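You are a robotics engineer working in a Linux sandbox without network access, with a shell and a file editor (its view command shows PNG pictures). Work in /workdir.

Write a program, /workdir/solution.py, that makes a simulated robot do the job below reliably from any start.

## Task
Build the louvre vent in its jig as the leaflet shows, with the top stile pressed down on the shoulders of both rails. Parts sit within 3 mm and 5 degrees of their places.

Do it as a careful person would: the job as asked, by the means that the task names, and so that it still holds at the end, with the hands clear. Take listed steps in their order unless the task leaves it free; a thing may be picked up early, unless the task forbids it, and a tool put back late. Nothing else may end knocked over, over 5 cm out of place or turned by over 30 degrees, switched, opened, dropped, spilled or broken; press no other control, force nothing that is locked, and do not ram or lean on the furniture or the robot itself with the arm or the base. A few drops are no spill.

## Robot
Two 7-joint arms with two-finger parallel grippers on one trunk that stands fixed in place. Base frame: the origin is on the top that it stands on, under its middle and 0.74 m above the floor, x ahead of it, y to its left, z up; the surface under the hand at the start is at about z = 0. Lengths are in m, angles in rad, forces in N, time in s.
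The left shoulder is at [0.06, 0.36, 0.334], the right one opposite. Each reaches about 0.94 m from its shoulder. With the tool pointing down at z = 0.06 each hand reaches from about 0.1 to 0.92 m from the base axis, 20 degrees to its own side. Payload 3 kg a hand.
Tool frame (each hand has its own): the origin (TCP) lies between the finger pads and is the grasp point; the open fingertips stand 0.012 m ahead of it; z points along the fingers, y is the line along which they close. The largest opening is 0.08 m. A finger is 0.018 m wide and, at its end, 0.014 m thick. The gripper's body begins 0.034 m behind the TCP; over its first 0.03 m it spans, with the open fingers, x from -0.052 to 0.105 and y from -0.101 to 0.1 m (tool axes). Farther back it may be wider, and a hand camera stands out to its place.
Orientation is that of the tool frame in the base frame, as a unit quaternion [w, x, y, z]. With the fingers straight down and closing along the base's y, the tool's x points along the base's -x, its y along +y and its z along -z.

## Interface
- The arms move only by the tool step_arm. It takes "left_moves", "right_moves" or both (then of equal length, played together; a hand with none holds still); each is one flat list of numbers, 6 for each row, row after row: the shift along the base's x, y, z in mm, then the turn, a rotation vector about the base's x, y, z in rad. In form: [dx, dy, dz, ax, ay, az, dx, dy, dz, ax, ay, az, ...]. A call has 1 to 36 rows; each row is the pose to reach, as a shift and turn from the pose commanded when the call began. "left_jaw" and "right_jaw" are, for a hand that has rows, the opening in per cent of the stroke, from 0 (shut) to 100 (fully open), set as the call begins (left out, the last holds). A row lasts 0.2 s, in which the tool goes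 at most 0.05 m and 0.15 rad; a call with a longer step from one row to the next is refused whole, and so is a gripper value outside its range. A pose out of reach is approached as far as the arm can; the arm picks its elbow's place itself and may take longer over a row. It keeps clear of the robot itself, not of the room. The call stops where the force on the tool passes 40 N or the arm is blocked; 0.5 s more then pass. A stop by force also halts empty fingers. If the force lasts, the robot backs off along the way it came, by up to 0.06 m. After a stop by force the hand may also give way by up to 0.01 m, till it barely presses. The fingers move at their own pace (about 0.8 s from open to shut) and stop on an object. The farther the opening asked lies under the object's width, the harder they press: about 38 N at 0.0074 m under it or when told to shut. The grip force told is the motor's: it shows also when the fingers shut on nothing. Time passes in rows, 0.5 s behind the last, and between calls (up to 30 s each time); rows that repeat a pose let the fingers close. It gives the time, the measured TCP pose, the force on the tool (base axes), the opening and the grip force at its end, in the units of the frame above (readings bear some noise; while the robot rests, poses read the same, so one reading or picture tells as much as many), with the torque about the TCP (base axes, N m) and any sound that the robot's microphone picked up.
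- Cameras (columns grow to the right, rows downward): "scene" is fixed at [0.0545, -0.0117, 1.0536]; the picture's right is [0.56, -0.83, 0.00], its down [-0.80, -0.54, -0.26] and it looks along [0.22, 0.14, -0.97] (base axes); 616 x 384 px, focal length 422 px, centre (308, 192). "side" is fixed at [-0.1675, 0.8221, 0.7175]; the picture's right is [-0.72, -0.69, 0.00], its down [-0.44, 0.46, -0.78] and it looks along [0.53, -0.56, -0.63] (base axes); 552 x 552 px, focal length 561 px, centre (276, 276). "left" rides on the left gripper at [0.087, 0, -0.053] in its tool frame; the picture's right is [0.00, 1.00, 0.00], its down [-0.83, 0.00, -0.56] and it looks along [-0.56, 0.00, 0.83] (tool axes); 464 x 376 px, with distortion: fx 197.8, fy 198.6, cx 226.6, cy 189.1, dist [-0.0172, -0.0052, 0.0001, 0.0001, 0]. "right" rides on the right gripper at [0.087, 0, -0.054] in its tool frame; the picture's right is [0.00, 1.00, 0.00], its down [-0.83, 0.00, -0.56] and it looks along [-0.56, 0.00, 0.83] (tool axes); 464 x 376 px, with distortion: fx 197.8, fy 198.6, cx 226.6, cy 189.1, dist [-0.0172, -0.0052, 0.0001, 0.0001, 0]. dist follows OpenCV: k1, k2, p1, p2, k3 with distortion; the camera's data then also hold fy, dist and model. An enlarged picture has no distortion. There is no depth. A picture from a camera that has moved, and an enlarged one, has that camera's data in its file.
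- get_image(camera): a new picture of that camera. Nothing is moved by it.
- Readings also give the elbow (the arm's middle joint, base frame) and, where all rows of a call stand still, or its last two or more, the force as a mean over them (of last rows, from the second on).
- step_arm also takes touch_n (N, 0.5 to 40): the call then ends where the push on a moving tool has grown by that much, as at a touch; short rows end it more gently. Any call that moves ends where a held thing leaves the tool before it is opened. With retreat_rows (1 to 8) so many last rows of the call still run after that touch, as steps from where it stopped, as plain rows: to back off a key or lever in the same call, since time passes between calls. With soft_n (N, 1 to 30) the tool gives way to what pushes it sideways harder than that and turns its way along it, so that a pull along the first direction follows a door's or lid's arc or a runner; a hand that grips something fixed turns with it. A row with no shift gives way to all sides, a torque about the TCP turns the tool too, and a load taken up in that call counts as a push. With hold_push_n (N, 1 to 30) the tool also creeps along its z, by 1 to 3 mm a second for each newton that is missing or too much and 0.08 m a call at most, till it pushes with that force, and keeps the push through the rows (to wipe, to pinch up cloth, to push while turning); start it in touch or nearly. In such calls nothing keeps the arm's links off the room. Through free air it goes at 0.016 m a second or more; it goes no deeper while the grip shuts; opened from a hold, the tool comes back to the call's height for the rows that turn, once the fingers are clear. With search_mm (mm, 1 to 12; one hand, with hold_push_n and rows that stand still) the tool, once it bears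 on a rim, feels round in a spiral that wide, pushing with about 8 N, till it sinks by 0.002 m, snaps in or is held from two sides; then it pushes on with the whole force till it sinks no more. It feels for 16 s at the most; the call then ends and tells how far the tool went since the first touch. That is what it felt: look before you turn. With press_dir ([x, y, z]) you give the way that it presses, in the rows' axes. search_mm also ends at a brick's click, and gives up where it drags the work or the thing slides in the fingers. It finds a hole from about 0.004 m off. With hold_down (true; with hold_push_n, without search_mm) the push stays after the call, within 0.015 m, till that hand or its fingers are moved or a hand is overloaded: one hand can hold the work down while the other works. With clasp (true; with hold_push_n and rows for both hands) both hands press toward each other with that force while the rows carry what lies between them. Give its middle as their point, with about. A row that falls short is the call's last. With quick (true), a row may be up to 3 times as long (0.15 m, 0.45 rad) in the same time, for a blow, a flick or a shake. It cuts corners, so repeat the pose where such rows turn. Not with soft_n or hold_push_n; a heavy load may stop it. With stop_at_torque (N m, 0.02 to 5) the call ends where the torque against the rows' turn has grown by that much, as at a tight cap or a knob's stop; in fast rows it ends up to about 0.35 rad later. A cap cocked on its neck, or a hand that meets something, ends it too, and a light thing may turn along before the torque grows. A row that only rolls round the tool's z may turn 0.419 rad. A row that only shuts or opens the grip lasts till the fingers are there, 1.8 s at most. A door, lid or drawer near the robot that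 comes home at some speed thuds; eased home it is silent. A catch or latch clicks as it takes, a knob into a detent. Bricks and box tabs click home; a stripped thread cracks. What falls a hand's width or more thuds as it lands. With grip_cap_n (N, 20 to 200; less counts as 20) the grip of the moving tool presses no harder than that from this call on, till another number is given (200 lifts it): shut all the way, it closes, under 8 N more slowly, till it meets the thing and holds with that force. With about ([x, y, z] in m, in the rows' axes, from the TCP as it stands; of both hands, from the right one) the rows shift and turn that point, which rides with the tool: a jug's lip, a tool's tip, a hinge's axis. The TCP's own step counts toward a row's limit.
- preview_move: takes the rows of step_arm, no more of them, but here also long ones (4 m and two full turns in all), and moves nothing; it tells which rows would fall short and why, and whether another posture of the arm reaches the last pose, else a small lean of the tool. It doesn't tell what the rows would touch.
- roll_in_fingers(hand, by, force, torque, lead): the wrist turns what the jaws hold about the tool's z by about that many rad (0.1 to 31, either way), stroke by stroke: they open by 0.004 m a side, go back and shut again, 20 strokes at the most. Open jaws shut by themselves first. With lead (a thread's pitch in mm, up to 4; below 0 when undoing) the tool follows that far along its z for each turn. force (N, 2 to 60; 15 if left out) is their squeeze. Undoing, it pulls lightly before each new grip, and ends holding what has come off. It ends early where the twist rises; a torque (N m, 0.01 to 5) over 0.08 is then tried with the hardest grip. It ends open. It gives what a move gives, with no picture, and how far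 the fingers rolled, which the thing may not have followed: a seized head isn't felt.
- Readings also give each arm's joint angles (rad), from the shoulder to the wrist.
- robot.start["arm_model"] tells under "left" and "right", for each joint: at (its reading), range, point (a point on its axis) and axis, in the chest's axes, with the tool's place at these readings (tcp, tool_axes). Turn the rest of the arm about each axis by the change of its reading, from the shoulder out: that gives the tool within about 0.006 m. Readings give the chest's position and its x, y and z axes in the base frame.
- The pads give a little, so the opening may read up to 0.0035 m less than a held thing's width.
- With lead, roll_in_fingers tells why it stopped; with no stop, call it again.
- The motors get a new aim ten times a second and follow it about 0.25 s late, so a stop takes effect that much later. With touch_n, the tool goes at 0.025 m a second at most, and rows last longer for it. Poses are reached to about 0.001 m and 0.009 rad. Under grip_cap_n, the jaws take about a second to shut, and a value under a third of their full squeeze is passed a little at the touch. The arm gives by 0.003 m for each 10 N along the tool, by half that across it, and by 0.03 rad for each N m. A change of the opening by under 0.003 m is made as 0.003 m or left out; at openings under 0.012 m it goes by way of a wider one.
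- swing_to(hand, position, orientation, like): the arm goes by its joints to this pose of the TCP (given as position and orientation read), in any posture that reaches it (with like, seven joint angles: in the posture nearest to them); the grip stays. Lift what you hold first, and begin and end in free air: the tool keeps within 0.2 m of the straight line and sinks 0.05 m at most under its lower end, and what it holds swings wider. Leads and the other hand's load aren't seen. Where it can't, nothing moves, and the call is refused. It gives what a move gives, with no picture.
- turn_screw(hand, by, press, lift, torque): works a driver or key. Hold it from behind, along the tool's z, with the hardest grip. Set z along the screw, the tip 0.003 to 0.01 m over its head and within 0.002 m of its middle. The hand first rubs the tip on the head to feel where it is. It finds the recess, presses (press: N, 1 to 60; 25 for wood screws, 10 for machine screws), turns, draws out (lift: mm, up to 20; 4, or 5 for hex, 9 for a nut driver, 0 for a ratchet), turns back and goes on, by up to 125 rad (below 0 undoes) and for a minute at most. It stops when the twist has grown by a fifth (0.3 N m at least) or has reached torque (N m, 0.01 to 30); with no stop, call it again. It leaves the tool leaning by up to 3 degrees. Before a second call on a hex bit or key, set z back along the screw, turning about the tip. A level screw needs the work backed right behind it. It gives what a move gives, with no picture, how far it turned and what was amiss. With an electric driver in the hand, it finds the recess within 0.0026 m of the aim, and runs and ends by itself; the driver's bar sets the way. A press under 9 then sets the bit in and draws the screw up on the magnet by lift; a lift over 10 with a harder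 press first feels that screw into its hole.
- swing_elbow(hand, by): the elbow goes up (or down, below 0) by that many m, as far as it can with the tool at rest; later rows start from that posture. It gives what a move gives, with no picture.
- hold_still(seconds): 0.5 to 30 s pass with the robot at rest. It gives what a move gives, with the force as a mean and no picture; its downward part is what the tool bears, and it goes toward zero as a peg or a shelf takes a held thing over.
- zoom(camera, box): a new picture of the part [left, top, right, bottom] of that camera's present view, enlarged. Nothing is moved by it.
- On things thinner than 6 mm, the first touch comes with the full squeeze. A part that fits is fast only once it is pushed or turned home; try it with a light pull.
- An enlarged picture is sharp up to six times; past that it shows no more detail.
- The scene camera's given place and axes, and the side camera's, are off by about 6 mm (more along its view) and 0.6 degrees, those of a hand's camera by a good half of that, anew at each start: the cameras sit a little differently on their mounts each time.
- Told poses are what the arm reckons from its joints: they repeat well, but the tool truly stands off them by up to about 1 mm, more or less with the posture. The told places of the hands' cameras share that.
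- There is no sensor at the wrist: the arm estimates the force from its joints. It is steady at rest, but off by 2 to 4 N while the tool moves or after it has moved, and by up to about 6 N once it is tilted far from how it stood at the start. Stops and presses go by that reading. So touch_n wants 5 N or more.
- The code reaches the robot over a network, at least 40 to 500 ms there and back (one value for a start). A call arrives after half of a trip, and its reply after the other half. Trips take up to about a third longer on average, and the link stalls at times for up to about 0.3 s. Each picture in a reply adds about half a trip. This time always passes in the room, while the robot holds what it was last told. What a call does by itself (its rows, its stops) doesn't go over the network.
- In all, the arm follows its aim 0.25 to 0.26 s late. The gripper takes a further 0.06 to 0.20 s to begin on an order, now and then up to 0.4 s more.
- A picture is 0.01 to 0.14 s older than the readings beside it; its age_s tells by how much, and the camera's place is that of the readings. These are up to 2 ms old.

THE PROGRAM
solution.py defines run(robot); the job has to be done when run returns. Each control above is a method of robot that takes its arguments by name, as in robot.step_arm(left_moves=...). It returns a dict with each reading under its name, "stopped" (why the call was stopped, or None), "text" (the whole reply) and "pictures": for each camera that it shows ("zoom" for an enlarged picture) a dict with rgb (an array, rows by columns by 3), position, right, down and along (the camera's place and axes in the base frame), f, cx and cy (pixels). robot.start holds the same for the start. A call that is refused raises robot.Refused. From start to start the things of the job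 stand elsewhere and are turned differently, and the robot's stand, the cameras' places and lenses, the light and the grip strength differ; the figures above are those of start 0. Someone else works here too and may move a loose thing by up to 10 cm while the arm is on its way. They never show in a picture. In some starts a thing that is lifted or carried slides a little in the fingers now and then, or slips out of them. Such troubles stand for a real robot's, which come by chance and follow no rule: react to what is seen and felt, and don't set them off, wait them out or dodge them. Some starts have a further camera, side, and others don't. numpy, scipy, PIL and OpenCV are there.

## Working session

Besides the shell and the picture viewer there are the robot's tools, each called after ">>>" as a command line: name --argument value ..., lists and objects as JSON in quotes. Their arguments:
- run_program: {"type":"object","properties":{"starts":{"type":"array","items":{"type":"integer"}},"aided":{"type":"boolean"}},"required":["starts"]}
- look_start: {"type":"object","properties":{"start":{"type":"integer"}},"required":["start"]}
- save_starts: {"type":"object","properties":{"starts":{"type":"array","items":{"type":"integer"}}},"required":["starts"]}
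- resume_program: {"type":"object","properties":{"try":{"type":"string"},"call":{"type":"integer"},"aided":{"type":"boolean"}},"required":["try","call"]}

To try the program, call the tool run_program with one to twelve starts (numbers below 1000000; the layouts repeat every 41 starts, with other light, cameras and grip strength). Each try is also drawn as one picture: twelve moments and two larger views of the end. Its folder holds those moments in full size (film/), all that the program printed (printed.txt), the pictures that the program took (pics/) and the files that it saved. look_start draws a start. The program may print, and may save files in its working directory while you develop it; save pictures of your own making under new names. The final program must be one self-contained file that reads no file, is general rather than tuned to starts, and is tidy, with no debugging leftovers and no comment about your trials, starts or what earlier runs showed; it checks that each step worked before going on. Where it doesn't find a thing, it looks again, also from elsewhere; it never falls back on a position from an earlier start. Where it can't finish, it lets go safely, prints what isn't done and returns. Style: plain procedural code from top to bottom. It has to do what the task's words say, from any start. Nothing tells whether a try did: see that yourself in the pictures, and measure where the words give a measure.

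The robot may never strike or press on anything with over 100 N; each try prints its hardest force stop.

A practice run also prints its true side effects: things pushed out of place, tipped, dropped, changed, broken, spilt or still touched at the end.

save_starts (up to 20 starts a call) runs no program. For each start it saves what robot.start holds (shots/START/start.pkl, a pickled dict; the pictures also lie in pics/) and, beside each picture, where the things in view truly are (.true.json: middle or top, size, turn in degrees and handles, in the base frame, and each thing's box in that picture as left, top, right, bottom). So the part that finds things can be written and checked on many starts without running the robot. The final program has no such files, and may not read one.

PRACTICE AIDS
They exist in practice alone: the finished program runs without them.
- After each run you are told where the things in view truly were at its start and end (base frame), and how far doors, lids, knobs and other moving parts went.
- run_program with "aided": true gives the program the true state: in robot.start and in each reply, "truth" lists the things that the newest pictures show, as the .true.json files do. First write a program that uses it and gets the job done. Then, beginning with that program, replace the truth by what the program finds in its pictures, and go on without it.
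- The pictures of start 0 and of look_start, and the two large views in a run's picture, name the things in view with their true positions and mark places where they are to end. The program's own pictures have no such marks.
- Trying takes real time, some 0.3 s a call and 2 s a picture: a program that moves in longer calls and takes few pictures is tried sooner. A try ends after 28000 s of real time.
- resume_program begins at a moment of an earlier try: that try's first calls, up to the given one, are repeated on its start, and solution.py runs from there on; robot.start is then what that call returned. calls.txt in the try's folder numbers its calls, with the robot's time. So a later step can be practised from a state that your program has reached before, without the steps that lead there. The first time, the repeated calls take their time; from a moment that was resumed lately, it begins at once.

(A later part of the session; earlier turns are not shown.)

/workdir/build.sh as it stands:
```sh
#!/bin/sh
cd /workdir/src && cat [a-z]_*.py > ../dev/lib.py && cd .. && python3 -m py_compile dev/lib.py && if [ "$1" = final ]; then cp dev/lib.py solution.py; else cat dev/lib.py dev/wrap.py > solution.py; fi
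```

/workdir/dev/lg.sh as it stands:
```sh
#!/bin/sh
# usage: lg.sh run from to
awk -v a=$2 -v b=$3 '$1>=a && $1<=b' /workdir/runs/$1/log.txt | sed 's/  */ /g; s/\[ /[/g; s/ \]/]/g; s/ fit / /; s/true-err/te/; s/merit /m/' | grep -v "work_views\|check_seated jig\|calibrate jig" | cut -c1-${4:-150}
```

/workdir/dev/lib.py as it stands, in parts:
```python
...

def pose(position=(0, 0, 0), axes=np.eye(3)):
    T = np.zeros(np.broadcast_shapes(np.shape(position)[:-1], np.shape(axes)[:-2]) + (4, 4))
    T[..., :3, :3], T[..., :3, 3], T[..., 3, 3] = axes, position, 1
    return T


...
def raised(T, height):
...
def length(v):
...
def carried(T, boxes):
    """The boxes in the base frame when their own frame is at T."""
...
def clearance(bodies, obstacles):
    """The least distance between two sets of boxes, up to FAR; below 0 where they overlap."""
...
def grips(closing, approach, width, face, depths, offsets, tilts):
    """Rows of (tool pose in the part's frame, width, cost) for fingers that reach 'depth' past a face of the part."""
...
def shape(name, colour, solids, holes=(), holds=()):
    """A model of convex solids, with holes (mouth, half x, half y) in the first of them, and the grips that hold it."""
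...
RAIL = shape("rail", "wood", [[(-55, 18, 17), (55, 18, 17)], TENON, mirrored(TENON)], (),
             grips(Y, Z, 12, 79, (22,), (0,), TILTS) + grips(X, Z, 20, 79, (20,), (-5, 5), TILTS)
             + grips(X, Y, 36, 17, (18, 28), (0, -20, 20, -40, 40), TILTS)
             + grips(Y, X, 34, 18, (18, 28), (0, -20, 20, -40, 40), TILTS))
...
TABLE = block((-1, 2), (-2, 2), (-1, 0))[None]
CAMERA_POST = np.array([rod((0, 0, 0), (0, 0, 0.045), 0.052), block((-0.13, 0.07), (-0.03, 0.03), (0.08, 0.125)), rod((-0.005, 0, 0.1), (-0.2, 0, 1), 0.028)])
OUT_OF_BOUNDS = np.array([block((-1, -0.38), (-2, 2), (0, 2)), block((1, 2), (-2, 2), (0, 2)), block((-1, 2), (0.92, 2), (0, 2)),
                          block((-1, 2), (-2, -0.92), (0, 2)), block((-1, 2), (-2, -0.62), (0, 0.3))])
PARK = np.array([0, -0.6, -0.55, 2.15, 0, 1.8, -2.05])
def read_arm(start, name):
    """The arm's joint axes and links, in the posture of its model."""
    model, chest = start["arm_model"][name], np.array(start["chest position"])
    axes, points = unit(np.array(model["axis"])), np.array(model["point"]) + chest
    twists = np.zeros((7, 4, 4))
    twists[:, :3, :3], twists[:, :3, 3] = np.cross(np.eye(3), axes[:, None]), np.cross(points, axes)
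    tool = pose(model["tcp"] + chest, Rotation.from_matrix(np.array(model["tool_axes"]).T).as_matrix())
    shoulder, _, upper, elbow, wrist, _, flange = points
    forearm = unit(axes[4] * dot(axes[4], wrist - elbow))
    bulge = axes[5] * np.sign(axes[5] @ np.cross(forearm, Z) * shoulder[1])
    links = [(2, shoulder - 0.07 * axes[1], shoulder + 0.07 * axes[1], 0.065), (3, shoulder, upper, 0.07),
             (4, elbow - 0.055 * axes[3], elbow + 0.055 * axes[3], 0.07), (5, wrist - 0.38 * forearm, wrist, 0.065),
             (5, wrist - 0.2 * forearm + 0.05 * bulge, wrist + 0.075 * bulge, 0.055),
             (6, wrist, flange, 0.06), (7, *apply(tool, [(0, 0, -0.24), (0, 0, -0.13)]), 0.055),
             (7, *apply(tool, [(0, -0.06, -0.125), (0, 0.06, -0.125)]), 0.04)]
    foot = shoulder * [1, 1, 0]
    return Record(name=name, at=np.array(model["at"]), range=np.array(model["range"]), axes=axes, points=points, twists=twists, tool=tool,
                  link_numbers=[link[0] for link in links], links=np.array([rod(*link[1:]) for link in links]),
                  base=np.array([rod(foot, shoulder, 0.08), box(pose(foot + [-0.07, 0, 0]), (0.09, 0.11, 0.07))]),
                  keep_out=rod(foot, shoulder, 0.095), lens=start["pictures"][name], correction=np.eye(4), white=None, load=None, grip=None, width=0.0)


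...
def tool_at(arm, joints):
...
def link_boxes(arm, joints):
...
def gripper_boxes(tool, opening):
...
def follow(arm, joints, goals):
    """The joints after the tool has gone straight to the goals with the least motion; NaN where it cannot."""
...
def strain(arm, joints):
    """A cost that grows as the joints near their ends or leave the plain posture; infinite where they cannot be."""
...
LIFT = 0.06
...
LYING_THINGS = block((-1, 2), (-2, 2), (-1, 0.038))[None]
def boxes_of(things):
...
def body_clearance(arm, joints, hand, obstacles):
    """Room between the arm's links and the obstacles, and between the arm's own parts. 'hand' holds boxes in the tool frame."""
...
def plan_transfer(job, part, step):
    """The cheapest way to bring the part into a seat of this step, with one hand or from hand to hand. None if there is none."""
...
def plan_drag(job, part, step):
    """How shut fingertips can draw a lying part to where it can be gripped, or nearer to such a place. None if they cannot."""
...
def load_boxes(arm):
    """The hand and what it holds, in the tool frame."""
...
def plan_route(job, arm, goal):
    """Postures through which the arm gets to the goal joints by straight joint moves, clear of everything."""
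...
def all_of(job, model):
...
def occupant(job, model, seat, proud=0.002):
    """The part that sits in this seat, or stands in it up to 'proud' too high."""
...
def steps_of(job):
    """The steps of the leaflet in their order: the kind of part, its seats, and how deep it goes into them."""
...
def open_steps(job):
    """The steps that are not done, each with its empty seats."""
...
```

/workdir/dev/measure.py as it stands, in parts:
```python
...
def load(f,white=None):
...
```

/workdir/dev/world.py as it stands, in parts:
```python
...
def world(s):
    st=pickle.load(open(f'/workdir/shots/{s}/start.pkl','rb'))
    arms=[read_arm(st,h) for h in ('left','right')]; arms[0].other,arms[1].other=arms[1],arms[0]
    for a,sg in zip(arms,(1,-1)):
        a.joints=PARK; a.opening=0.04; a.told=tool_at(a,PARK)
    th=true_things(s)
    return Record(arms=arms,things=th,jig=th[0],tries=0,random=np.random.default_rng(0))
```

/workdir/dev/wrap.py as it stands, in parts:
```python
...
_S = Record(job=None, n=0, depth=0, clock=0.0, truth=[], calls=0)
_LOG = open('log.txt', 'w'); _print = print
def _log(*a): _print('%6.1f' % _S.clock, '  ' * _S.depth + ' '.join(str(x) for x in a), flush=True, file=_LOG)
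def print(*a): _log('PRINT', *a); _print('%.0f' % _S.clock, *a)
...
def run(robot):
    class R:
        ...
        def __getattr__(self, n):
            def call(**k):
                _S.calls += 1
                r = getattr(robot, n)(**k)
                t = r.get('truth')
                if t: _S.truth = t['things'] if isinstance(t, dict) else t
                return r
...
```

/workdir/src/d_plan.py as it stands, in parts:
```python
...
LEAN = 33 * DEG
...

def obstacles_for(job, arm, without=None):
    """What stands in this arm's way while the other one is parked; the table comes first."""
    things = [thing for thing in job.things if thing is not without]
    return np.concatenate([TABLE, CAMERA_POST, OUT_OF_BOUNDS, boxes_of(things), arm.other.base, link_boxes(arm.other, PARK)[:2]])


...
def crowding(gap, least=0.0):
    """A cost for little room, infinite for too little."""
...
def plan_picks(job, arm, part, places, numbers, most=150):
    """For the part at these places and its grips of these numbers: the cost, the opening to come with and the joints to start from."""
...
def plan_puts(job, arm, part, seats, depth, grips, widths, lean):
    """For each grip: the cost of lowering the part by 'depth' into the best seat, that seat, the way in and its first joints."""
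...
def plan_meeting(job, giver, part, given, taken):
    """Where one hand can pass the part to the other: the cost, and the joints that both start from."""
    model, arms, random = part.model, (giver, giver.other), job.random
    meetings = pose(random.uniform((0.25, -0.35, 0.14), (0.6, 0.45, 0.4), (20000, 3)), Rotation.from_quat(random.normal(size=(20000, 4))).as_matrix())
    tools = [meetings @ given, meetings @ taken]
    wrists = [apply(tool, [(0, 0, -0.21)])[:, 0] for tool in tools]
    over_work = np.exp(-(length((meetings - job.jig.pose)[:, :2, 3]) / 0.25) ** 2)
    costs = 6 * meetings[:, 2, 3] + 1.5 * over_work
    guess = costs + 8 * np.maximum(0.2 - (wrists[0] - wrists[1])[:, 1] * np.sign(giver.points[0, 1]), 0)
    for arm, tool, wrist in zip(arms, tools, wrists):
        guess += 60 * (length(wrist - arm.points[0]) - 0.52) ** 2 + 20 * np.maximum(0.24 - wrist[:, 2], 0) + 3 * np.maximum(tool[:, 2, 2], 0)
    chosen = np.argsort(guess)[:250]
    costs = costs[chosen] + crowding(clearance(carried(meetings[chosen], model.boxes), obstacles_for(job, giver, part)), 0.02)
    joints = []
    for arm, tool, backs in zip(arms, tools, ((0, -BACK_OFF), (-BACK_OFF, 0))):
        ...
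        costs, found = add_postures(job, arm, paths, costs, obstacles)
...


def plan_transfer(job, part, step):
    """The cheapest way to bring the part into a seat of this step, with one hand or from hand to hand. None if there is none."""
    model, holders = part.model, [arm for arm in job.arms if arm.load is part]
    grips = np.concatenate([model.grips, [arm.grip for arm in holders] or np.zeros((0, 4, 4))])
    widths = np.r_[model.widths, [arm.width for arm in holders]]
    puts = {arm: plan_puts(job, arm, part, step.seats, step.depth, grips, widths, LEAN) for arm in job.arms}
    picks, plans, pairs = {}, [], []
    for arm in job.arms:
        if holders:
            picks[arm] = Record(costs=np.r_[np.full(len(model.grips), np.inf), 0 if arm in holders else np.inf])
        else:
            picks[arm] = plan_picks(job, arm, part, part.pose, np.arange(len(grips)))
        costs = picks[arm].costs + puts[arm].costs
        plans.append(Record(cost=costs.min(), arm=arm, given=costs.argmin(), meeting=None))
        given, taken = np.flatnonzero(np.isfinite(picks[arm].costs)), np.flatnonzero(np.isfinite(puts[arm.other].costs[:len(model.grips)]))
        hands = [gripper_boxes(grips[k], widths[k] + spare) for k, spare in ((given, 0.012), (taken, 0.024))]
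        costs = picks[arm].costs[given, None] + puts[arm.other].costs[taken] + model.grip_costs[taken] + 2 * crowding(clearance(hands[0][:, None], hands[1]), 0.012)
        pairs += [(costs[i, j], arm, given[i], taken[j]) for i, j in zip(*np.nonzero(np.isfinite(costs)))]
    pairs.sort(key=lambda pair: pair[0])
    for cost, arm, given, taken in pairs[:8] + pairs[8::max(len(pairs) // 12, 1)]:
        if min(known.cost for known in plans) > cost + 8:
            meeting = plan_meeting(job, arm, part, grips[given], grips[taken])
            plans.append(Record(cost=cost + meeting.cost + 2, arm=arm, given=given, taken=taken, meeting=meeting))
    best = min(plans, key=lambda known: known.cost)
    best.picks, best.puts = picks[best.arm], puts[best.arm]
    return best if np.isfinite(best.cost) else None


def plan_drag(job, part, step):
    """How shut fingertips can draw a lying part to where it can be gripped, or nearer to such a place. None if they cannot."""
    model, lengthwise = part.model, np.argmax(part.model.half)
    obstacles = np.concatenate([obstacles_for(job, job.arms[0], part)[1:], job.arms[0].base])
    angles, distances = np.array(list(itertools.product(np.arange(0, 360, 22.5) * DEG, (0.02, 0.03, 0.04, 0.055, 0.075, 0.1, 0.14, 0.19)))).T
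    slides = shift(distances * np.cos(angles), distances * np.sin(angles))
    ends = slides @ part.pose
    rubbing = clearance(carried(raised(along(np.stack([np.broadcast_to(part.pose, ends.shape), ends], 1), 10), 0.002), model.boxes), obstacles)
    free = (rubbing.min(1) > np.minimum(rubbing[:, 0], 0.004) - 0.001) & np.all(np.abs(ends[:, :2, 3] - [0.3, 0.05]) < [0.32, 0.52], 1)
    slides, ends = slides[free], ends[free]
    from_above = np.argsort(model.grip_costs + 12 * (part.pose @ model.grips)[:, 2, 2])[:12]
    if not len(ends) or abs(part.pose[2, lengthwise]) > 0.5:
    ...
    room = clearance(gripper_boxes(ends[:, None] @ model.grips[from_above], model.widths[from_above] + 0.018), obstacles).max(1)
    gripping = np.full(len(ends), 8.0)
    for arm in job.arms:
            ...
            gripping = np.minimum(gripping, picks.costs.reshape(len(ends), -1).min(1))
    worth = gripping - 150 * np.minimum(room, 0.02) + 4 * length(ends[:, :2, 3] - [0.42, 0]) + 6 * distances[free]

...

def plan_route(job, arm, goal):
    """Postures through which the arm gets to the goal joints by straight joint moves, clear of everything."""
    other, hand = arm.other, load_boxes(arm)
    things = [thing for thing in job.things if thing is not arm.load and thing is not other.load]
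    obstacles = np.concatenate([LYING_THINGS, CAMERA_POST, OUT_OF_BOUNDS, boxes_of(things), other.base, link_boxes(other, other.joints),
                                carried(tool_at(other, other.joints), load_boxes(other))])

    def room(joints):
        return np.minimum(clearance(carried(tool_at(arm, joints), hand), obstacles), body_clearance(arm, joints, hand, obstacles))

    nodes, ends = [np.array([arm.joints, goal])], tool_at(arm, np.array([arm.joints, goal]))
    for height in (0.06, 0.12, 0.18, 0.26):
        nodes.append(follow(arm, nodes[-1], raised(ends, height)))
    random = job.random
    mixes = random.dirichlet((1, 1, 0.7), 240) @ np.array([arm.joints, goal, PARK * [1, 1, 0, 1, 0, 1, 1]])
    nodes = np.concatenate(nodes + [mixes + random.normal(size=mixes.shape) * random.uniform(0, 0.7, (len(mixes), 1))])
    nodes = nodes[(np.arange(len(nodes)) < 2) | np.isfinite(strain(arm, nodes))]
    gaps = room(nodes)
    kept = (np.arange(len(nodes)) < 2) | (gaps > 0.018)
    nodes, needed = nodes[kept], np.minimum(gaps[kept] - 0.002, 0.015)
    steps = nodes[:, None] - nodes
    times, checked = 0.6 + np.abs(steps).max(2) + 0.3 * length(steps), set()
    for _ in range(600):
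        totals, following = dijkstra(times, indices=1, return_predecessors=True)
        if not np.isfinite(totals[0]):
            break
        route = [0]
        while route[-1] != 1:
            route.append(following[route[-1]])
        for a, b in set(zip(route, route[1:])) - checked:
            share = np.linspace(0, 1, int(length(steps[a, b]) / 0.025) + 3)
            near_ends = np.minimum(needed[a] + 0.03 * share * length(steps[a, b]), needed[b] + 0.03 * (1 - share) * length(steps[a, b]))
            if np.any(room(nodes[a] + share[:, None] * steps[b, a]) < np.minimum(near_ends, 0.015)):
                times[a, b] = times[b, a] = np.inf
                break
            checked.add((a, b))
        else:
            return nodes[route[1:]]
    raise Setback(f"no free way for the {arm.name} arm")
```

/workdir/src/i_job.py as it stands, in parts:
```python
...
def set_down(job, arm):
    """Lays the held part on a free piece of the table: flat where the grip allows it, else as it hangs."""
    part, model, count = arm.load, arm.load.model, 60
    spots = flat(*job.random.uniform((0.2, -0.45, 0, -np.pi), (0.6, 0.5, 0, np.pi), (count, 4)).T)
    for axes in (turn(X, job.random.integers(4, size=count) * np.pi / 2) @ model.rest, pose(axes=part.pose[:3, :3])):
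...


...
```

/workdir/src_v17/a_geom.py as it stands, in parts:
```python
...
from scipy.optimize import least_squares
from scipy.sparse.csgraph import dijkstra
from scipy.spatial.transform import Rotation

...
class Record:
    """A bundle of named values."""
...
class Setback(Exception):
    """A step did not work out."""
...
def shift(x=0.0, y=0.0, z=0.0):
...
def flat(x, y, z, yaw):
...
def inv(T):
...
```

```bash
cd /workdir && ls runs/019_start33/film runs/019_start16/film runs/019_start8/film; dev/lg.sh 019_start16 400 1200 170 | grep -v "study\|found\|measure \|look_again\|measured_near" | head -70; sed -n '/ 52[0-9]\.. s/p;/ 53[0-9]\.. s/p' runs/019_start33/calls.txt
```

```text
runs/019_start16/film:
00_0s.png
01_80s.png
02_144s.png
03_227s.png
04_317s.png
05_493s.png
06_697s.png
07_1015s.png
08_1194s.png
09_1467s.png
10_1715s.png
11_2053s.png

runs/019_start33/film:
00_0s.png
01_27s.png
02_79s.png
03_127s.png
04_162s.png
05_203s.png
06_260s.png
07_325s.png
08_406s.png
09_502s.png
10_623s.png
11_746s.png

runs/019_start8/film:
00_0s.png
01_65s.png
02_94s.png
03_172s.png
04_246s.png
05_348s.png
06_436s.png
07_622s.png
08_854s.png
09_1116s.png
10_1241s.png
11_1403s.png
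 408.7 closed left gap 27.9 of 28.0
 411.7 put left slat 6 cost 1.4
 424.1 feel left F 18 short 8.6 at [134.3 24. 159.9] force [-1. -0.2 -0.8] load [134.4 24.2 90.5]
 428.3 check_seated slat f054 out 0.96 ends 0.96 n 168 m112 d [0.1 0.7 0.2] [0.3 -0.1 -0.1] te [-0.5 -0.9 0.1]
 432.9 pick right rail at [289.8 271.8 17.3] grip [0. 11. 0.] z[0. -1. 0.] y[-1. 0. 0.] cost 6.3
 449.9 closed right gap 35.7 of 36.0
 452.9 hand_over right rail grip [0. 5. -71.] z[0. 0. 1.] y[1. 0. 0.] cost 5.9
 471.9 closed left gap 20.1 of 20.0
 479.1 put left the rails cost 1.1
 493.1 feel left F 18 short 8.8 at [129.5 -12.1 160.5] force [-0.3 1.1 0.] load [134.2 -13. 90.7]
 497.2 check_seated rail f061 out 0.96 ends 0.93 n 308 m187 d [-0.3 -0.2 -0.3] [0.2 -0.2 -0.] te [-0.9 -0.7 -0.4]
 506.0 drag right rail [7.7 -18.5 0.] cost 7.8
 528.7 feel right F 6 short 5.5 at [326.8 389.9 45.4] force [0.1 -0.3 1.4] load 
 533.7 feel right F 20 short 5.3 at [335.5 371.6 110.1] force [1.6 0.2 1.7] load 
 558.5 drag right rail [-14.1 -14.1 0.] cost 7.1
 582.9 feel right F 6 short 5.8 at [334.7 370.8 45.4] force [0.3 -0.5 1.3] load 
 588.6 feel right F 20 short 3.4 at [322.4 357.7 112.] force [0. -1.8 -1.2] load 
 612.7 drag right rail [-14.1 -14.1 0.] cost 7.0
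 634.0 feel right F 6 short 5.4 at [332.4 369.2 45.3] force [1. 0.9 -0.9] load 
 639.0 feel right F 20 short 6.3 at [317.7 353.9 110.] force [1.3 -0.1 0.1] load 
 664.0 drag right rail [-7.7 -18.5 0.] cost 7.0
 687.3 feel right F 6 short 5.5 at [325.8 364.9 45.5] force [-0.1 -1. 1.4] load 
 692.2 feel right F 20 short 4.1 at [317.7 346.2 111.4] force [0.6 0.8 -0.7] load 
 714.4 drag right rail [-14.1 -14.1 0.] cost 7.0
 735.6 feel right F 6 short 6.0 at [324.7 360.8 45.5] force [0.4 -1.1 2.2] load 
 740.3 feel right F 20 short 4.2 at [309.8 346.7 111.9] force [0.6 0.3 -0.5] load 
 768.6 drag right rail [-0. -30. 0.] cost 7.0
 792.9 feel right F 6 short 5.8 at [322. 358.4 45.5] force [1.2 0.5 1.8] load 
 798.0 feel right F 20 short 5.5 at [321.7 327.3 110.8] force [0.4 -0.7 -0.9] load 
 823.2 drag right rail [-0. -20. 0.] cost 6.8
 836.3 feel right F 6 short 5.8 at [323.9 342.6 45.4] force [0.6 0.4 0.3] load 
 841.2 feel right F 20 short 4.7 at [323.6 322.5 110.8] force [0.8 -0.2 -0.1] load 
 866.1 drag right rail [-14.1 -14.1 0.] cost 6.9
 888.1 feel right F 6 short 5.5 at [324.3 329.9 45.3] force [0.8 -0.5 -0.6] load 
 893.1 feel right F 20 short 5.3 at [309.9 314.8 110.7] force [0.5 -0.8 -0.7] load 
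 916.4 drag right rail [-7.7 18.5 0.] cost 7.3
 941.2 feel right F 6 short 5.7 at [321.1 324.6 45.4] force [1.2 -0.2 0.5] load 
 946.2 feel right F 20 short 3.7 at [314.2 343.4 111.7] force [0.6 -0.5 -0.6] load 
 974.5 drag right rail [11.5 -27.7 0.] cost 7.1
 997.8 feel right F 6 short 5.7 at [313.3 341.3 45.6] force [2.2 -1.2 0.2] load 
1002.9 feel right F 20 short 4.8 at [324.3 313.8 110.7] force [0.3 -0.7 -0.8] load 
1029.1 drag right rail [0. 20. 0.] cost 7.2
1050.5 feel right F 6 short 5.4 at [325.5 314.2 45.3] force [0.3 -0.4 0.8] load 
1055.5 feel right F 20 short 4.5 at [326.7 334.2 111.] force [0. 0.1 -0.6] load 
1080.2 drag right rail [-0. -20. 0.] cost 7.0
1104.1 feel right F 6 short 5.6 at [326.2 332. 45.4] force [0.4 -0.1 1.4] load 
1108.8 feel right F 20 short 4.7 at [326.2 311.2 111.4] force [0.8 -0.4 -0.2] load 
1130.9 drag right rail [-0. -30. 0.] cost 7.0
1147.5 STOP stopped (right hand): the force on the tool passed its limit at 217 N (the readings are from after the stop); the commanded pose is now the measured one gaps 
1147.5 PRINT the right arm was stopped on its way: stopped (right hand): the force on the tool passed its limit at 217 N (the readings are from after the stop); the comma
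1147.5 drag right rail [-21.2 -21.2 0.] cost 7.1
1159.4 PRINT the rail is not where it was
1182.6 drag right rail [38.9 38.9 0.] cost 7.5
249 521.3 s step_arm
250 524.7 s step_arm
251 525.0 s zoom
252 525.5 s zoom
253 530.2 s swing_to
254 531.8 s step_arm
255 534.5 s swing_to
256 534.8 s zoom
257 538.2 s swing_to
258 538.5 s zoom
```

View /workdir/runs/019_start16/film.png

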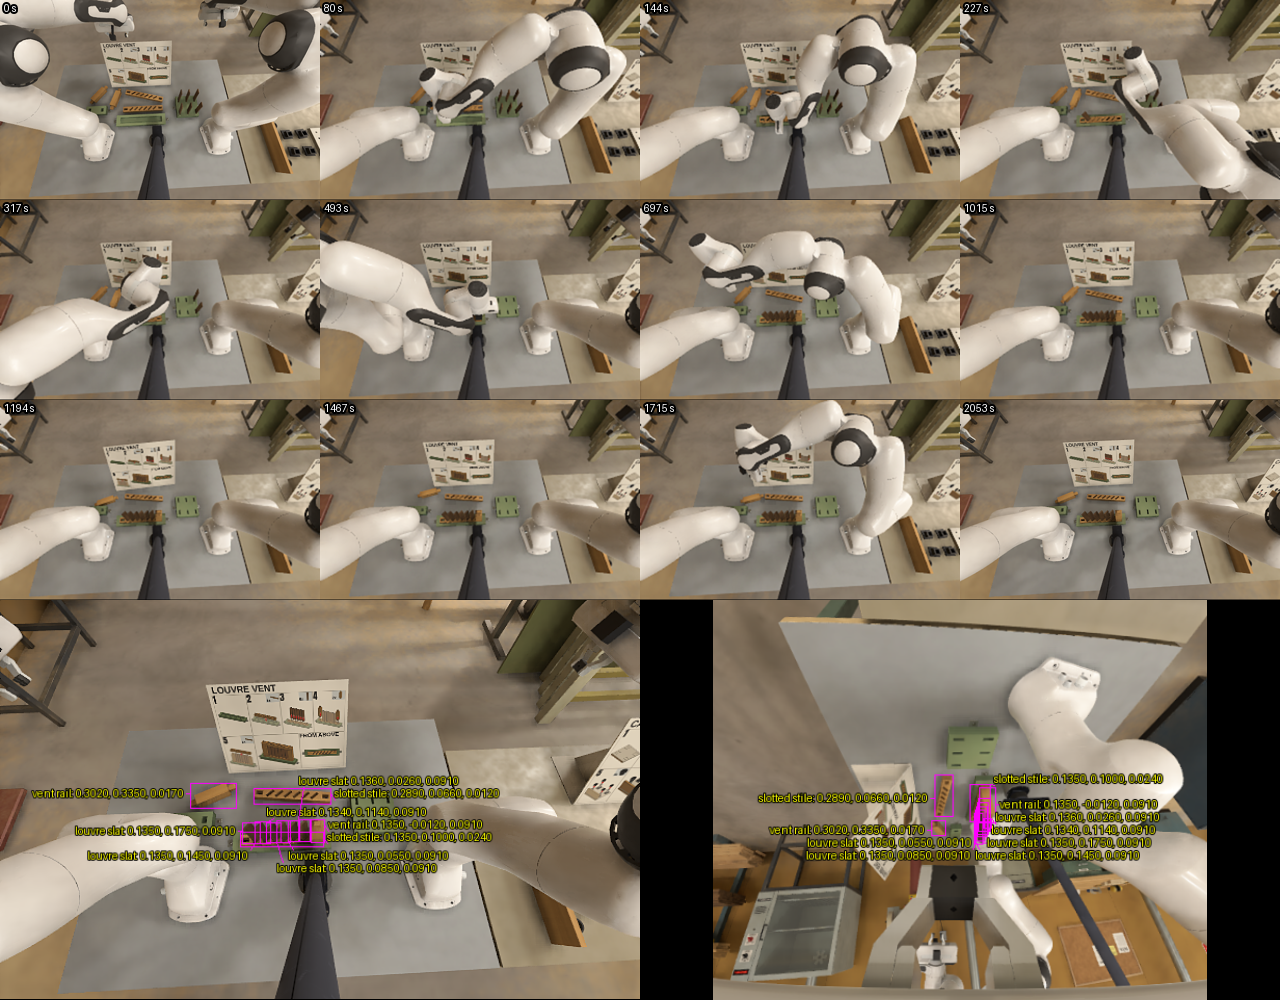

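```bash
cd /workdir && cat > dev/topdown.py <<'EOF'
import sys,pickle,cv2,numpy as np
out=[]
for s in sys.argv[1:]:
    st=pickle.load(open(f'/workdir/shots/{s}/start.pkl','rb'))
    xs,ys=np.linspace(1.2,-0.4,320),np.linspace(1.1,-0.9,400)
    P=np.stack([*np.meshgrid(xs,ys,indexing='ij'),np.zeros((320,400))],-1)
    im=np.zeros((320,400,3),np.uint8)
    for cam in ('side','left','right','scene'):
        if cam not in st['pictures']: continue
        p=st['pictures'][cam]; L=(P-p['position'])@np.array([p['right'],p['down'],p['along']]).T
        u=(p['cx']+p['f']*L[...,0]/L[...,2]).astype(np.float32); v=(p['cy']+p['f']*L[...,1]/L[...,2]).astype(np.float32)
        ok=(L[...,2]>0)&(u>0)&(v>0)&(u<p['rgb'].shape[1]-1)&(v<p['rgb'].shape[0]-1)
        if cam in('left','right'): ok&=v<250
        im[ok]=cv2.remap(np.ascontiguousarray(p['rgb']),u,v,cv2.INTER_LINEAR)[ok][:,::-1]
    for x in (0,0.4,0.8): r=int((1.2-x)/1.6*320); im[r,::4]=(0,255,255)
    for y in (-0.4,0,0.4,0.8): c=int((1.1-y)/2*400); im[::4,c]=(0,255,255)
    cv2.putText(im,s,(5,20),0,0.7,(0,0,255),2); out.append(im)
while len(out)%3: out.append(out[0]*0)
cv2.imwrite('/workdir/view/td.png',np.vstack([np.hstack(out[i:i+3]) for i in range(0,len(out),3)]))
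EOF
python3 dev/topdown.py 16 33 8 27 0 5
```

```text
(no output)
```

View /workdir/view/td.png

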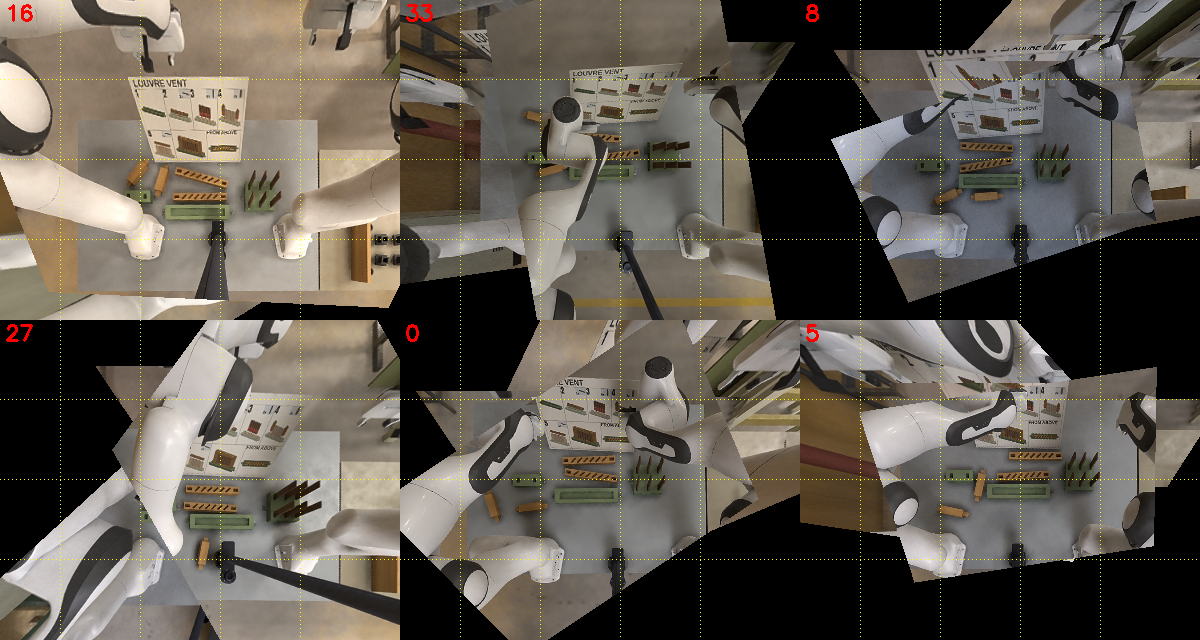

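```bash
cd /workdir/dev && cat > t_route.py <<'EOF'
import sys,time
from world import *
np.seterr(all='ignore'); np.set_printoptions(precision=2,suppress=True,linewidth=200)
def built(s,n=7):
    job=world(s)
    for k in range(n):
        step=open_steps(job)[0]
        seated=[occupant(job,o.model,seat) for o in steps_of(job) for seat in o.seats]
        parts=sorted((p for p in all_of(job,step.model) if p not in seated),key=lambda p:length((p.pose-job.jig.pose)[:2,3]))
        parts[0].pose=step.seats[0]
    return job
def why(job,arm,q):
    other,hand=arm.other,load_boxes(arm)
    things=[t for t in job.things if t is not arm.load]
    groups=dict(lying=LYING_THINGS,post=CAMERA_POST,oob=OUT_OF_BOUNDS,things=boxes_of(things),obase=other.base,olinks=link_boxes(other,other.joints),ohand=carried(tool_at(other,other.joints),load_boxes(other)))
    H=carried(tool_at(arm,q),hand); L=link_boxes(arm,q)
    return ' '.join('%s:%.0f/%.0f'%(k,1000*clearance(H,g),1000*clearance(L,g)) for k,g in groups.items())+' self %.0f'%(1000*body_clearance(arm,q,hand,TABLE))+' strain %.1f'%strain(arm,q)
if __name__=='__main__':
    job=built(8); step=open_steps(job)[0]
    part=min(all_of(job,RAIL),key=lambda p:p.pose[1,3]); part.pose[:2,3]=0.159,0.144
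    plan=plan_transfer(job,part,step); arm=plan.arm
    print(arm.name,plan.cost,part.model.grips[plan.given][:3,3])
    q=plan.picks.joints[plan.given]; print(q,why(job,arm,q))
    print(len(plan_route(job,arm,q)))
    tool=part.pose@RAIL.grips[plan.given]
    q=follow(arm,follow(arm,q,tool),raised(tool,LIFT)); arm.joints=q; arm.load,arm.grip=part,RAIL.grips[plan.given]
    print(q,why(job,arm,q))
    for h in (0.06,0.12,0.18,0.26):
        q=follow(arm,q,raised(tool,LIFT+h)); print(h,q,why(job,arm,q) if np.isfinite(q).all() else '')
    print('goal',plan.meeting.giver,why(job,arm,plan.meeting.giver))
    for k in range(3):
        try: print(len(plan_route(job,arm,plan.meeting.giver)))
        except Setback as e: print(e)
    job=built(27,8); step=open_steps(job)[0]
    part=min(all_of(job,RAIL),key=lambda p:p.pose[0,3]); part.pose[:2,3]=0.05,0.168
    plan=plan_transfer(job,part,step); print(plan)
    plan=plan_drag(job,part,step); arm=plan.arm; print(arm.name,plan.joints,tool_at(arm,plan.joints)[:3,3],why(job,arm,plan.joints))
EOF
OMP_NUM_THREADS=1 python3 t_route.py
```

```text
right 7.216119655285348 [0. 0. 0.]
[ 0.75  0.42  0.58  2.33 -0.47  0.51 -3.07] lying:30/30 post:30/30 oob:30/30 things:7/29 obase:30/30 olinks:30/30 ohand:30/30 self 23 strain 0.2Traceback (most recent call last):
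  File "/workdir/dev/t_route.py", line 24, in <module>
    print(len(plan_route(job,arm,q)))
              ~~~~~~~~~~^^^^^^^^^^^
  File "/workdir/dev/lib.py", line 678, in plan_route
    raise Setback(f"no free way for the {arm.name} arm")
lib.Setback: no free way for the right arm
```

```bash
cd /workdir/dev && sed -i 's/^    print(len(plan_route(job,arm,q)))$//' t_route.py && OMP_NUM_THREADS=1 python3 t_route.py
```

```text
right 7.216119655285348 [0. 0. 0.]
[ 0.75  0.42  0.58  2.33 -0.47  0.51 -3.07] lying:30/30 post:30/30 oob:30/30 things:7/29 obase:30/30 olinks:30/30 ohand:30/30 self 23 strain 0.2
[ 0.75  0.45  0.57  2.32 -0.51  0.49 -3.04] lying:22/30 post:30/30 oob:30/30 things:7/24 obase:30/30 olinks:30/30 ohand:30/30 self 23 strain 0.2
0.06 [ 0.64  0.3   0.71  2.34 -0.35  0.6  -3.16] lying:30/30 post:30/30 oob:30/30 things:7/30 obase:30/30 olinks:30/30 ohand:30/30 self 23 strain 0.2
0.12 [ 0.54  0.14  0.83  2.33 -0.16  0.72 -3.29] lying:30/30 post:30/30 oob:30/30 things:30/30 obase:30/30 olinks:13/30 ohand:30/30 self 23 strain 0.2
0.18 [ 0.48 -0.01  0.89  2.28  0.01  0.87 -3.42] lying:30/30 post:30/30 oob:30/30 things:30/30 obase:30/30 olinks:5/30 ohand:30/30 self 23 strain 0.4
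0.26 [ 0.45 -0.17  0.89  2.17  0.15  1.08 -3.52] lying:30/30 post:30/30 oob:30/30 things:30/30 obase:30/30 olinks:16/30 ohand:30/30 self 29 strain 0.8
goal [-0.42  0.46  0.32  1.97  0.54  1.5  -2.29] lying:30/30 post:30/30 oob:30/30 things:30/30 obase:30/30 olinks:30/30 ohand:30/30 self 30 strain 0.1
no free way for the right arm
no free way for the right arm
no free way for the right arm
NoneTraceback (most recent call last):
  File "/workdir/dev/t_route.py", line 37, in <module>
    plan=plan_drag(job,part,step); arm=plan.arm; print(arm.name,plan.joints,tool_at(arm,plan.joints)[:3,3],why(job,arm,plan.joints))
                                       ^^^^^^^^
AttributeError: 'NoneType' object has no attribute 'arm'
```

```bash
cd /workdir && cat > dev/ed.py <<'EOF'
def sub(f, a, b, n=1):
    s = open('/workdir/src/' + f).read()
    assert s.count(a) >= 1, (f, a)
    assert n == 0 or s.count(a) == n, (f, a, s.count(a))
    open('/workdir/src/' + f, 'w').write(s.replace(a, b))
def cut(f, a, b, new):
    s = open('/workdir/src/' + f).read()
    i = s.index(a); j = s.index(b, i) if b else len(s)
    open('/workdir/src/' + f, 'w').write(s[:i] + new + s[j:])
EOF
PYTHONPATH=dev python3 - <<'EOF'
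from ed import *
cut('d_plan.py', 'def plan_route', None, '''def plan_route(job, arm, goal):
    """Postures through which the arm gets to the goal joints by straight joint moves, clear of everything.

    Routes are grown from both ends till two meet. A load stays low and over the work area, where it can be found again if it falls.
    """
    other, hand, random = arm.other, load_boxes(arm), job.random
    things = [thing for thing in job.things if thing is not arm.load and thing is not other.load]
    obstacles = np.concatenate([LYING_THINGS, CAMERA_POST, OUT_OF_BOUNDS, boxes_of(things), other.base, link_boxes(other, other.joints),
                                carried(tool_at(other, other.joints), load_boxes(other))])

    def room(joints):
        return np.minimum(clearance(carried(tool_at(arm, joints), hand), obstacles), body_clearance(arm, joints, hand, obstacles))

    def advance(start, target):
        way = np.linspace(start, target, int(length(target - start) / 0.025) + 2)
        free = room(way) > np.minimum((end_gaps - 0.002 + 0.03 * length(way[:, None] - ends)).min(1), 0.027 - 0.015 * leniency)
        if arm.load:
            places, marks = tool_at(arm, way)[:, :3, 3], np.r_[end_tools[:, :3, 3], [work_area(job).mean(0) + 0.22 * Z]]
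            free &= np.maximum(marks.min(0) - places, places - marks.max(0)).max(1) < 0.04 + 0.4 * leniency ** 2
        return target if free.all() else way[max(free.argmin() - 2, 0)]

    def shortened(route):
        stops, kept = np.concatenate([np.linspace(a, b, 3, endpoint=False) for a, b in zip(route, route[1:])] + [route[-1:]]), [0]
        while kept[-1] < len(stops) - 1:
            ahead = range(len(stops) - 1, kept[-1] + 1, -1)
            kept.append(next((k for k in ahead if np.all(advance(stops[kept[-1]], stops[k]) == stops[k])), kept[-1] + 1))
        return stops[kept]

    ends = np.array([arm.joints, goal])
    end_tools, end_gaps, lifted = tool_at(arm, ends), room(ends), [ends]
    for height in (0.04, 0.08, 0.13, 0.19, 0.26):
        lifted.append(follow(arm, lifted[-1], raised(end_tools, height)))
    trees = [[ends[:1]], [ends[1:]]]
    for attempt, leniency in enumerate(np.linspace(0, 1, 600)):
        side = attempt % 2
        if attempt < 2 * len(lifted):
            target = lifted[attempt // 2][side]
        elif attempt % 4 < 2:
            target = trees[side][random.integers(len(trees[side]))][-1] + random.normal(size=7) * 0.25
        else:
            target = random.dirichlet((1, 1, 0.7)) @ np.r_[ends, [PARK * [1, 1, 0, 1, 0, 1, 1]]] + random.normal(size=7) * random.uniform(0, 0.7)
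        if np.isfinite(strain(arm, target)):
            for tree in (trees[side], trees[1 - side]):
                route = min(tree, key=lambda route: length(route[-1] - target))
                target = advance(route[-1], target)
                tree.append(np.r_[route, [target]] if np.any(target != route[-1]) else route)
            if np.all(trees[0][-1][-1] == trees[1][-1][-1]):
                return shortened(shortened(np.r_[trees[1][-1], trees[0][-1][-2::-1]])[::-1])[1:]
    raise Setback(f"no free way for the {arm.name} arm")
''')
sub('a_geom.py', 'from scipy.sparse.csgraph import dijkstra\n', '')
sub('d_plan.py', '''def obstacles_for(''', '''def work_area(job):
    """Two opposite corners of the part of the table, round the jig, over which things are handled."""
    return job.jig.pose[:3, 3] + [[-0.08, -0.4, 0], [0.24, 0.4, 0]]


def obstacles_for(''')
sub('d_plan.py', '''    meetings = pose(random.uniform((0.25, -0.35, 0.14), (0.6, 0.45, 0.4), (20000, 3)), Rotation''', '''    meetings = pose(random.uniform(*work_area(job) + np.outer((0.14, 0.4), Z), (20000, 3)), Rotation''')
sub('i_job.py', '''flat(*job.random.uniform((0.2, -0.45, 0, -np.pi), (0.6, 0.5, 0, np.pi), (count, 4)).T)''', '''flat(*job.random.uniform(*work_area(job), (count, 3)).T, job.random.uniform(-np.pi, np.pi, count))''')
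sub('i_job.py', "arm.load.model, 60", "arm.load.model, 150")
cut('d_plan.py', 'def plan_transfer', 'def plan_drag', '''def plan_transfer(job, part, step):
    """The cheapest way to bring the part into a seat of this step: with one hand, from hand to hand, or else there and back again."""
    model, holders = part.model, [arm for arm in job.arms if arm.load is part]
    grips = np.concatenate([model.grips, [arm.grip for arm in holders] or np.zeros((0, 4, 4))])
    widths, numbers = np.r_[model.widths, [arm.width for arm in holders]], np.arange(len(model.grips))
    puts = {arm: plan_puts(job, arm, part, step.seats, step.depth, grips, widths, LEAN) for arm in job.arms}
    if holders:
        picks = {arm: Record(costs=np.r_[numbers + np.inf, 0 if arm in holders else np.inf]) for arm in job.arms}
    else:
        picks = {arm: plan_picks(job, arm, part, part.pose, numbers) for arm in job.arms}

    def passing(given, onward):
        taken = np.argsort(onward + model.grip_costs)[:min(np.isfinite(onward).sum(), 60)]
        hands = [gripper_boxes(grips[k], widths[k] + spare) for k, spare in ((given, 0.012), (taken, 0.024))]
        return taken, onward[taken] + model.grip_costs[taken] + 2 * crowding(clearance(hands[0][:, None], hands[1]), 0.012)

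    direct = {arm: picks[arm].costs + puts[arm].costs for arm in job.arms}
    plans = [Record(cost=costs.min(), arm=arm, given=costs.argmin(), meeting=None) for arm, costs in direct.items()]
    onward = {arm: puts[arm].costs[numbers] for arm in job.arms}
    for _ in range(2):
        pairs = []
        for arm in job.arms:
            given = np.flatnonzero(np.isfinite(picks[arm].costs))
            taken, costs = passing(given, onward[arm.other])
            pairs += [(picks[arm].costs[given[i]] + costs[i, j], arm, given[i], taken[j]) for i, j in np.argwhere(np.isfinite(costs))]
        pairs.sort(key=lambda pair: pair[0])
        for cost, arm, given, taken in pairs[:8] + pairs[8::max(len(pairs) // 12, 1)]:
            if min(known.cost for known in plans) > cost + 8:
                meeting = plan_meeting(job, arm, part, grips[given], grips[taken])
                plans.append(Record(cost=cost + meeting.cost + 2, arm=arm, given=given, taken=taken, meeting=meeting))
        best = min(plans, key=lambda known: known.cost)
        if np.isfinite(best.cost):
            best.picks, best.puts = picks[best.arm], puts[best.arm]
            return best
        onward = {arm: passing(numbers, onward[arm.other])[1].min(1, initial=np.inf) + 6 for arm in job.arms}
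    return None


''')
cut('d_plan.py', '    gripping = np.full(len(ends), 8.0)', '    worth =', '''    gripping = np.full(len(ends), 13.0)
    for arm in job.arms:
        puts = plan_puts(job, arm, part, step.seats, step.depth, model.grips[from_above], model.widths[from_above], LEAN)
        picks = plan_picks(job, arm, part, np.repeat(ends, len(from_above), 0), np.tile(from_above, len(ends)), 600)
        gripping = np.minimum(gripping, (picks.costs.reshape(len(ends), -1) + np.minimum(puts.costs, 5)).min(1))
''')
sub('d_plan.py', "np.all(np.abs(ends[:, :2, 3] - [0.3, 0.05]) < [0.32, 0.52], 1)", "np.all(np.abs(ends - job.jig.pose)[:, :2, 3] < [0.32, 0.52], 1)")
sub('d_plan.py', "4 * length(ends[:, :2, 3] - [0.42, 0])", "4 * length(ends[:, :3, 3] - work_area(job).mean(0))")
EOF
./build.sh && cd dev && cat > t_route2.py <<'EOF'
from t_route import *
for s in map(int,sys.argv[1:]):
    job=built(s); step=open_steps(job)[0]
    part=min(all_of(job,RAIL),key=lambda p:p.pose[1,3])
    if s==8: part.pose[:2,3]=0.159,0.144
    plan=plan_transfer(job,part,step)
    if not plan: continue
    arm=plan.arm
    def go_(name,arm,q):
        t=time.time()
        try:
            r=plan_route(job,arm,q); P=np.r_[[arm.joints],r]; W=tool_at(arm,np.concatenate([np.linspace(a,b,20) for a,b in zip(P,P[1:])]))[:,:3,3]
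            print(s,name,arm.name,len(r),'len %.1f of %.1f'%(length(np.diff(P,axis=0)).sum(),length(q-arm.joints)),'lo',W.min(0),'hi',W.max(0),'t %.1f'%(time.time()-t))
        except Setback as e: print(s,name,e,'t %.1f'%(time.time()-t))
        arm.joints=q
    q=plan.picks.joints[plan.given]; go_('pick',arm,q)
    tool=part.pose@RAIL.grips[plan.given]
    arm.joints=follow(arm,follow(arm,q,tool),raised(tool,LIFT)); arm.load,arm.grip=part,RAIL.grips[plan.given]
    go_('meet',arm,plan.meeting.giver); part.pose=tool_at(arm,arm.joints)@inv(arm.grip)
    go_('take',arm.other,plan.meeting.taker)
    t=arm.other; t.joints=follow(t,t.joints,part.pose@RAIL.grips[plan.taken]); t.load,t.grip,t.width=part,RAIL.grips[plan.taken],RAIL.widths[plan.taken]; arm.load=None
    arm.joints=follow(arm,arm.joints,tool_at(arm,arm.joints)@shift(z=-0.07)); go_('park',arm,PARK)
    plan=plan_transfer(job,part,step)
    if not plan.meeting: go_('put',t,plan.puts.joints[plan.given])
EOF
OMP_NUM_THREADS=1 python3 t_route2.py 8 0 16 33 5 27 12
```

```text
8 pick right 3 len 3.0 of 2.4 lo [ 0.13 -0.55  0.09] hi [0.48 0.15 0.48] t 7.6
8 meet right 3 len 2.8 of 2.2 lo [ 0.13 -0.19  0.08] hi [0.48 0.14 0.27] t 4.5
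8 take left 2 len 2.8 of 2.8 lo [ 0.33 -0.12  0.26] hi [0.59 0.55 0.48] t 0.6
8 park right 1 len 1.7 of 1.7 lo [ 0.33 -0.55  0.16] hi [ 0.52 -0.24  0.48] t 0.1
8 put left 3 len 2.2 of 2.1 lo [ 0.28 -0.15  0.2 ] hi [ 0.51 -0.01  0.26] t 0.8
0 pick right 2 len 3.5 of 3.4 lo [ 0.28 -0.55  0.1 ] hi [0.6  0.39 0.49] t 0.5
0 meet right 4 len 2.9 of 2.8 lo [ 0.28 -0.22  0.09] hi [0.46 0.38 0.21] t 2.2
0 take left 1 len 2.3 of 2.3 lo [ 0.33 -0.07  0.23] hi [0.57 0.55 0.48] t 0.1
0 park right 1 len 1.5 of 1.5 lo [ 0.33 -0.55  0.16] hi [ 0.51 -0.26  0.48] t 0.1
0 put left 2 len 2.7 of 2.6 lo [ 0.29 -0.13  0.19] hi [0.49 0.04 0.26] t 1.1
16 pick right 2 len 2.3 of 2.2 lo [ 0.29 -0.55  0.1 ] hi [0.56 0.27 0.48] t 0.4
16 meet right 4 len 2.4 of 2.1 lo [ 0.28 -0.22  0.09] hi [0.34 0.27 0.16] t 2.7
16 take left 1 len 2.5 of 2.5 lo [ 0.32 -0.14  0.28] hi [0.51 0.55 0.48] t 0.1
16 park right 1 len 1.4 of 1.4 lo [ 0.33 -0.55  0.18] hi [ 0.42 -0.26  0.48] t 0.1
16 put left 2 len 1.9 of 1.9 lo [ 0.13 -0.18  0.21] hi [ 0.32 -0.06  0.23] t 0.7
33 pick right 2 len 2.7 of 2.7 lo [ 0.33 -0.55  0.1 ] hi [0.61 0.3  0.48] t 0.3
33 meet right 3 len 2.7 of 2.4 lo [ 0.36 -0.3   0.09] hi [0.53 0.31 0.24] t 1.8
33 take left 1 len 3.4 of 3.4 lo [ 0.33 -0.17  0.24] hi [0.62 0.55 0.48] t 0.1
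33 park right 1 len 1.5 of 1.5 lo [ 0.33 -0.55  0.16] hi [ 0.56 -0.35  0.48] t 0.1
33 put left 2 len 2.3 of 2.3 lo [ 0.29 -0.24  0.19] hi [ 0.53 -0.01  0.22] t 0.7
5 pick left 1 len 2.1 of 2.1 lo [0.33 0.18 0.1 ] hi [0.48 0.55 0.48] t 0.1
5 meet left 4 len 3.5 of 3.2 lo [ 0.27 -0.31  0.09] hi [0.46 0.2  0.23] t 3.7
5 take right 2 len 1.7 of 1.6 lo [ 0.33 -0.55  0.18] hi [ 0.44 -0.36  0.48] t 0.6
5 park left 1 len 3.2 of 3.2 lo [ 0.28 -0.27  0.21] hi [0.56 0.55 0.48] t 0.1
5 put right 3 len 1.7 of 1.5 lo [ 0.36 -0.37  0.16] hi [0.45 0.11 0.22] t 1.2
12 pick right 2 len 2.9 of 2.8 lo [ 0.33 -0.55  0.09] hi [0.59 0.33 0.49] t 0.6
12 meet right 4 len 5.2 of 2.9 lo [ 0.23 -0.32  0.08] hi [0.43 0.33 0.26] t 5.5
12 take left 2 len 3.3 of 3.0 lo [ 0.33 -0.22  0.24] hi [0.64 0.55 0.48] t 1.3
12 park right 1 len 1.5 of 1.5 lo [ 0.33 -0.55  0.18] hi [ 0.42 -0.36  0.48] t 0.1
12 put left 3 len 2.1 of 2.0 lo [ 0.18 -0.27  0.19] hi [ 0.38 -0.11  0.27] t 3.2
```

```bash
cd /workdir && python3 - <<'EOF'
s=open('dev/wrap.py').read()
s=s.replace("""                r = getattr(robot, n)(**k)
""","""                job = _S.job
                if n == 'swing_to':
                    arm = [a for a in job.arms if a.name == k['hand']][0]; q0, t0 = arm.joints.copy(), _S.clock
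                r = getattr(robot, n)(**k)
                if n == 'swing_to':
                    q1, like = np.array(r[arm.name + '_joint angles']), np.array(k['like'])
                    way = tool_at(arm, np.linspace(q0, like, 30))[:, :3, 3]
                    _SW.append(dict(arm=arm.name, q0=q0, like=like, q1=q1, t0=t0, t1=r['clock'], text=r['text'][:300], stopped=r.get('stopped'), path=length(np.diff(way, axis=0)).sum(), load=arm.load.model.name if arm.load else None,
                                    grip=arm.grip, opening=arm.opening, other=arm.other.joints, things=[(x.model.name, x.pose) for x in job.things] if r.get('stopped') else None))
                    _p.dump(_SW, open('swings.pkl', 'wb'))
                    if np.abs(q1 - like).max() > 0.05: _log('SWING', arm.name, 'off', np.round(q1 - like, 2).tolist())
""")
s=s.replace("_LOG = open(","_SW = []; _LOG = open(")
open('dev/wrap.py','w').write(s)
EOF
./build.sh && cd dev && (OMP_NUM_THREADS=1 nohup nice python3 t_plan.py 0,1 > plan_b.txt 2>&1 &)
```

```text
(no output)
```

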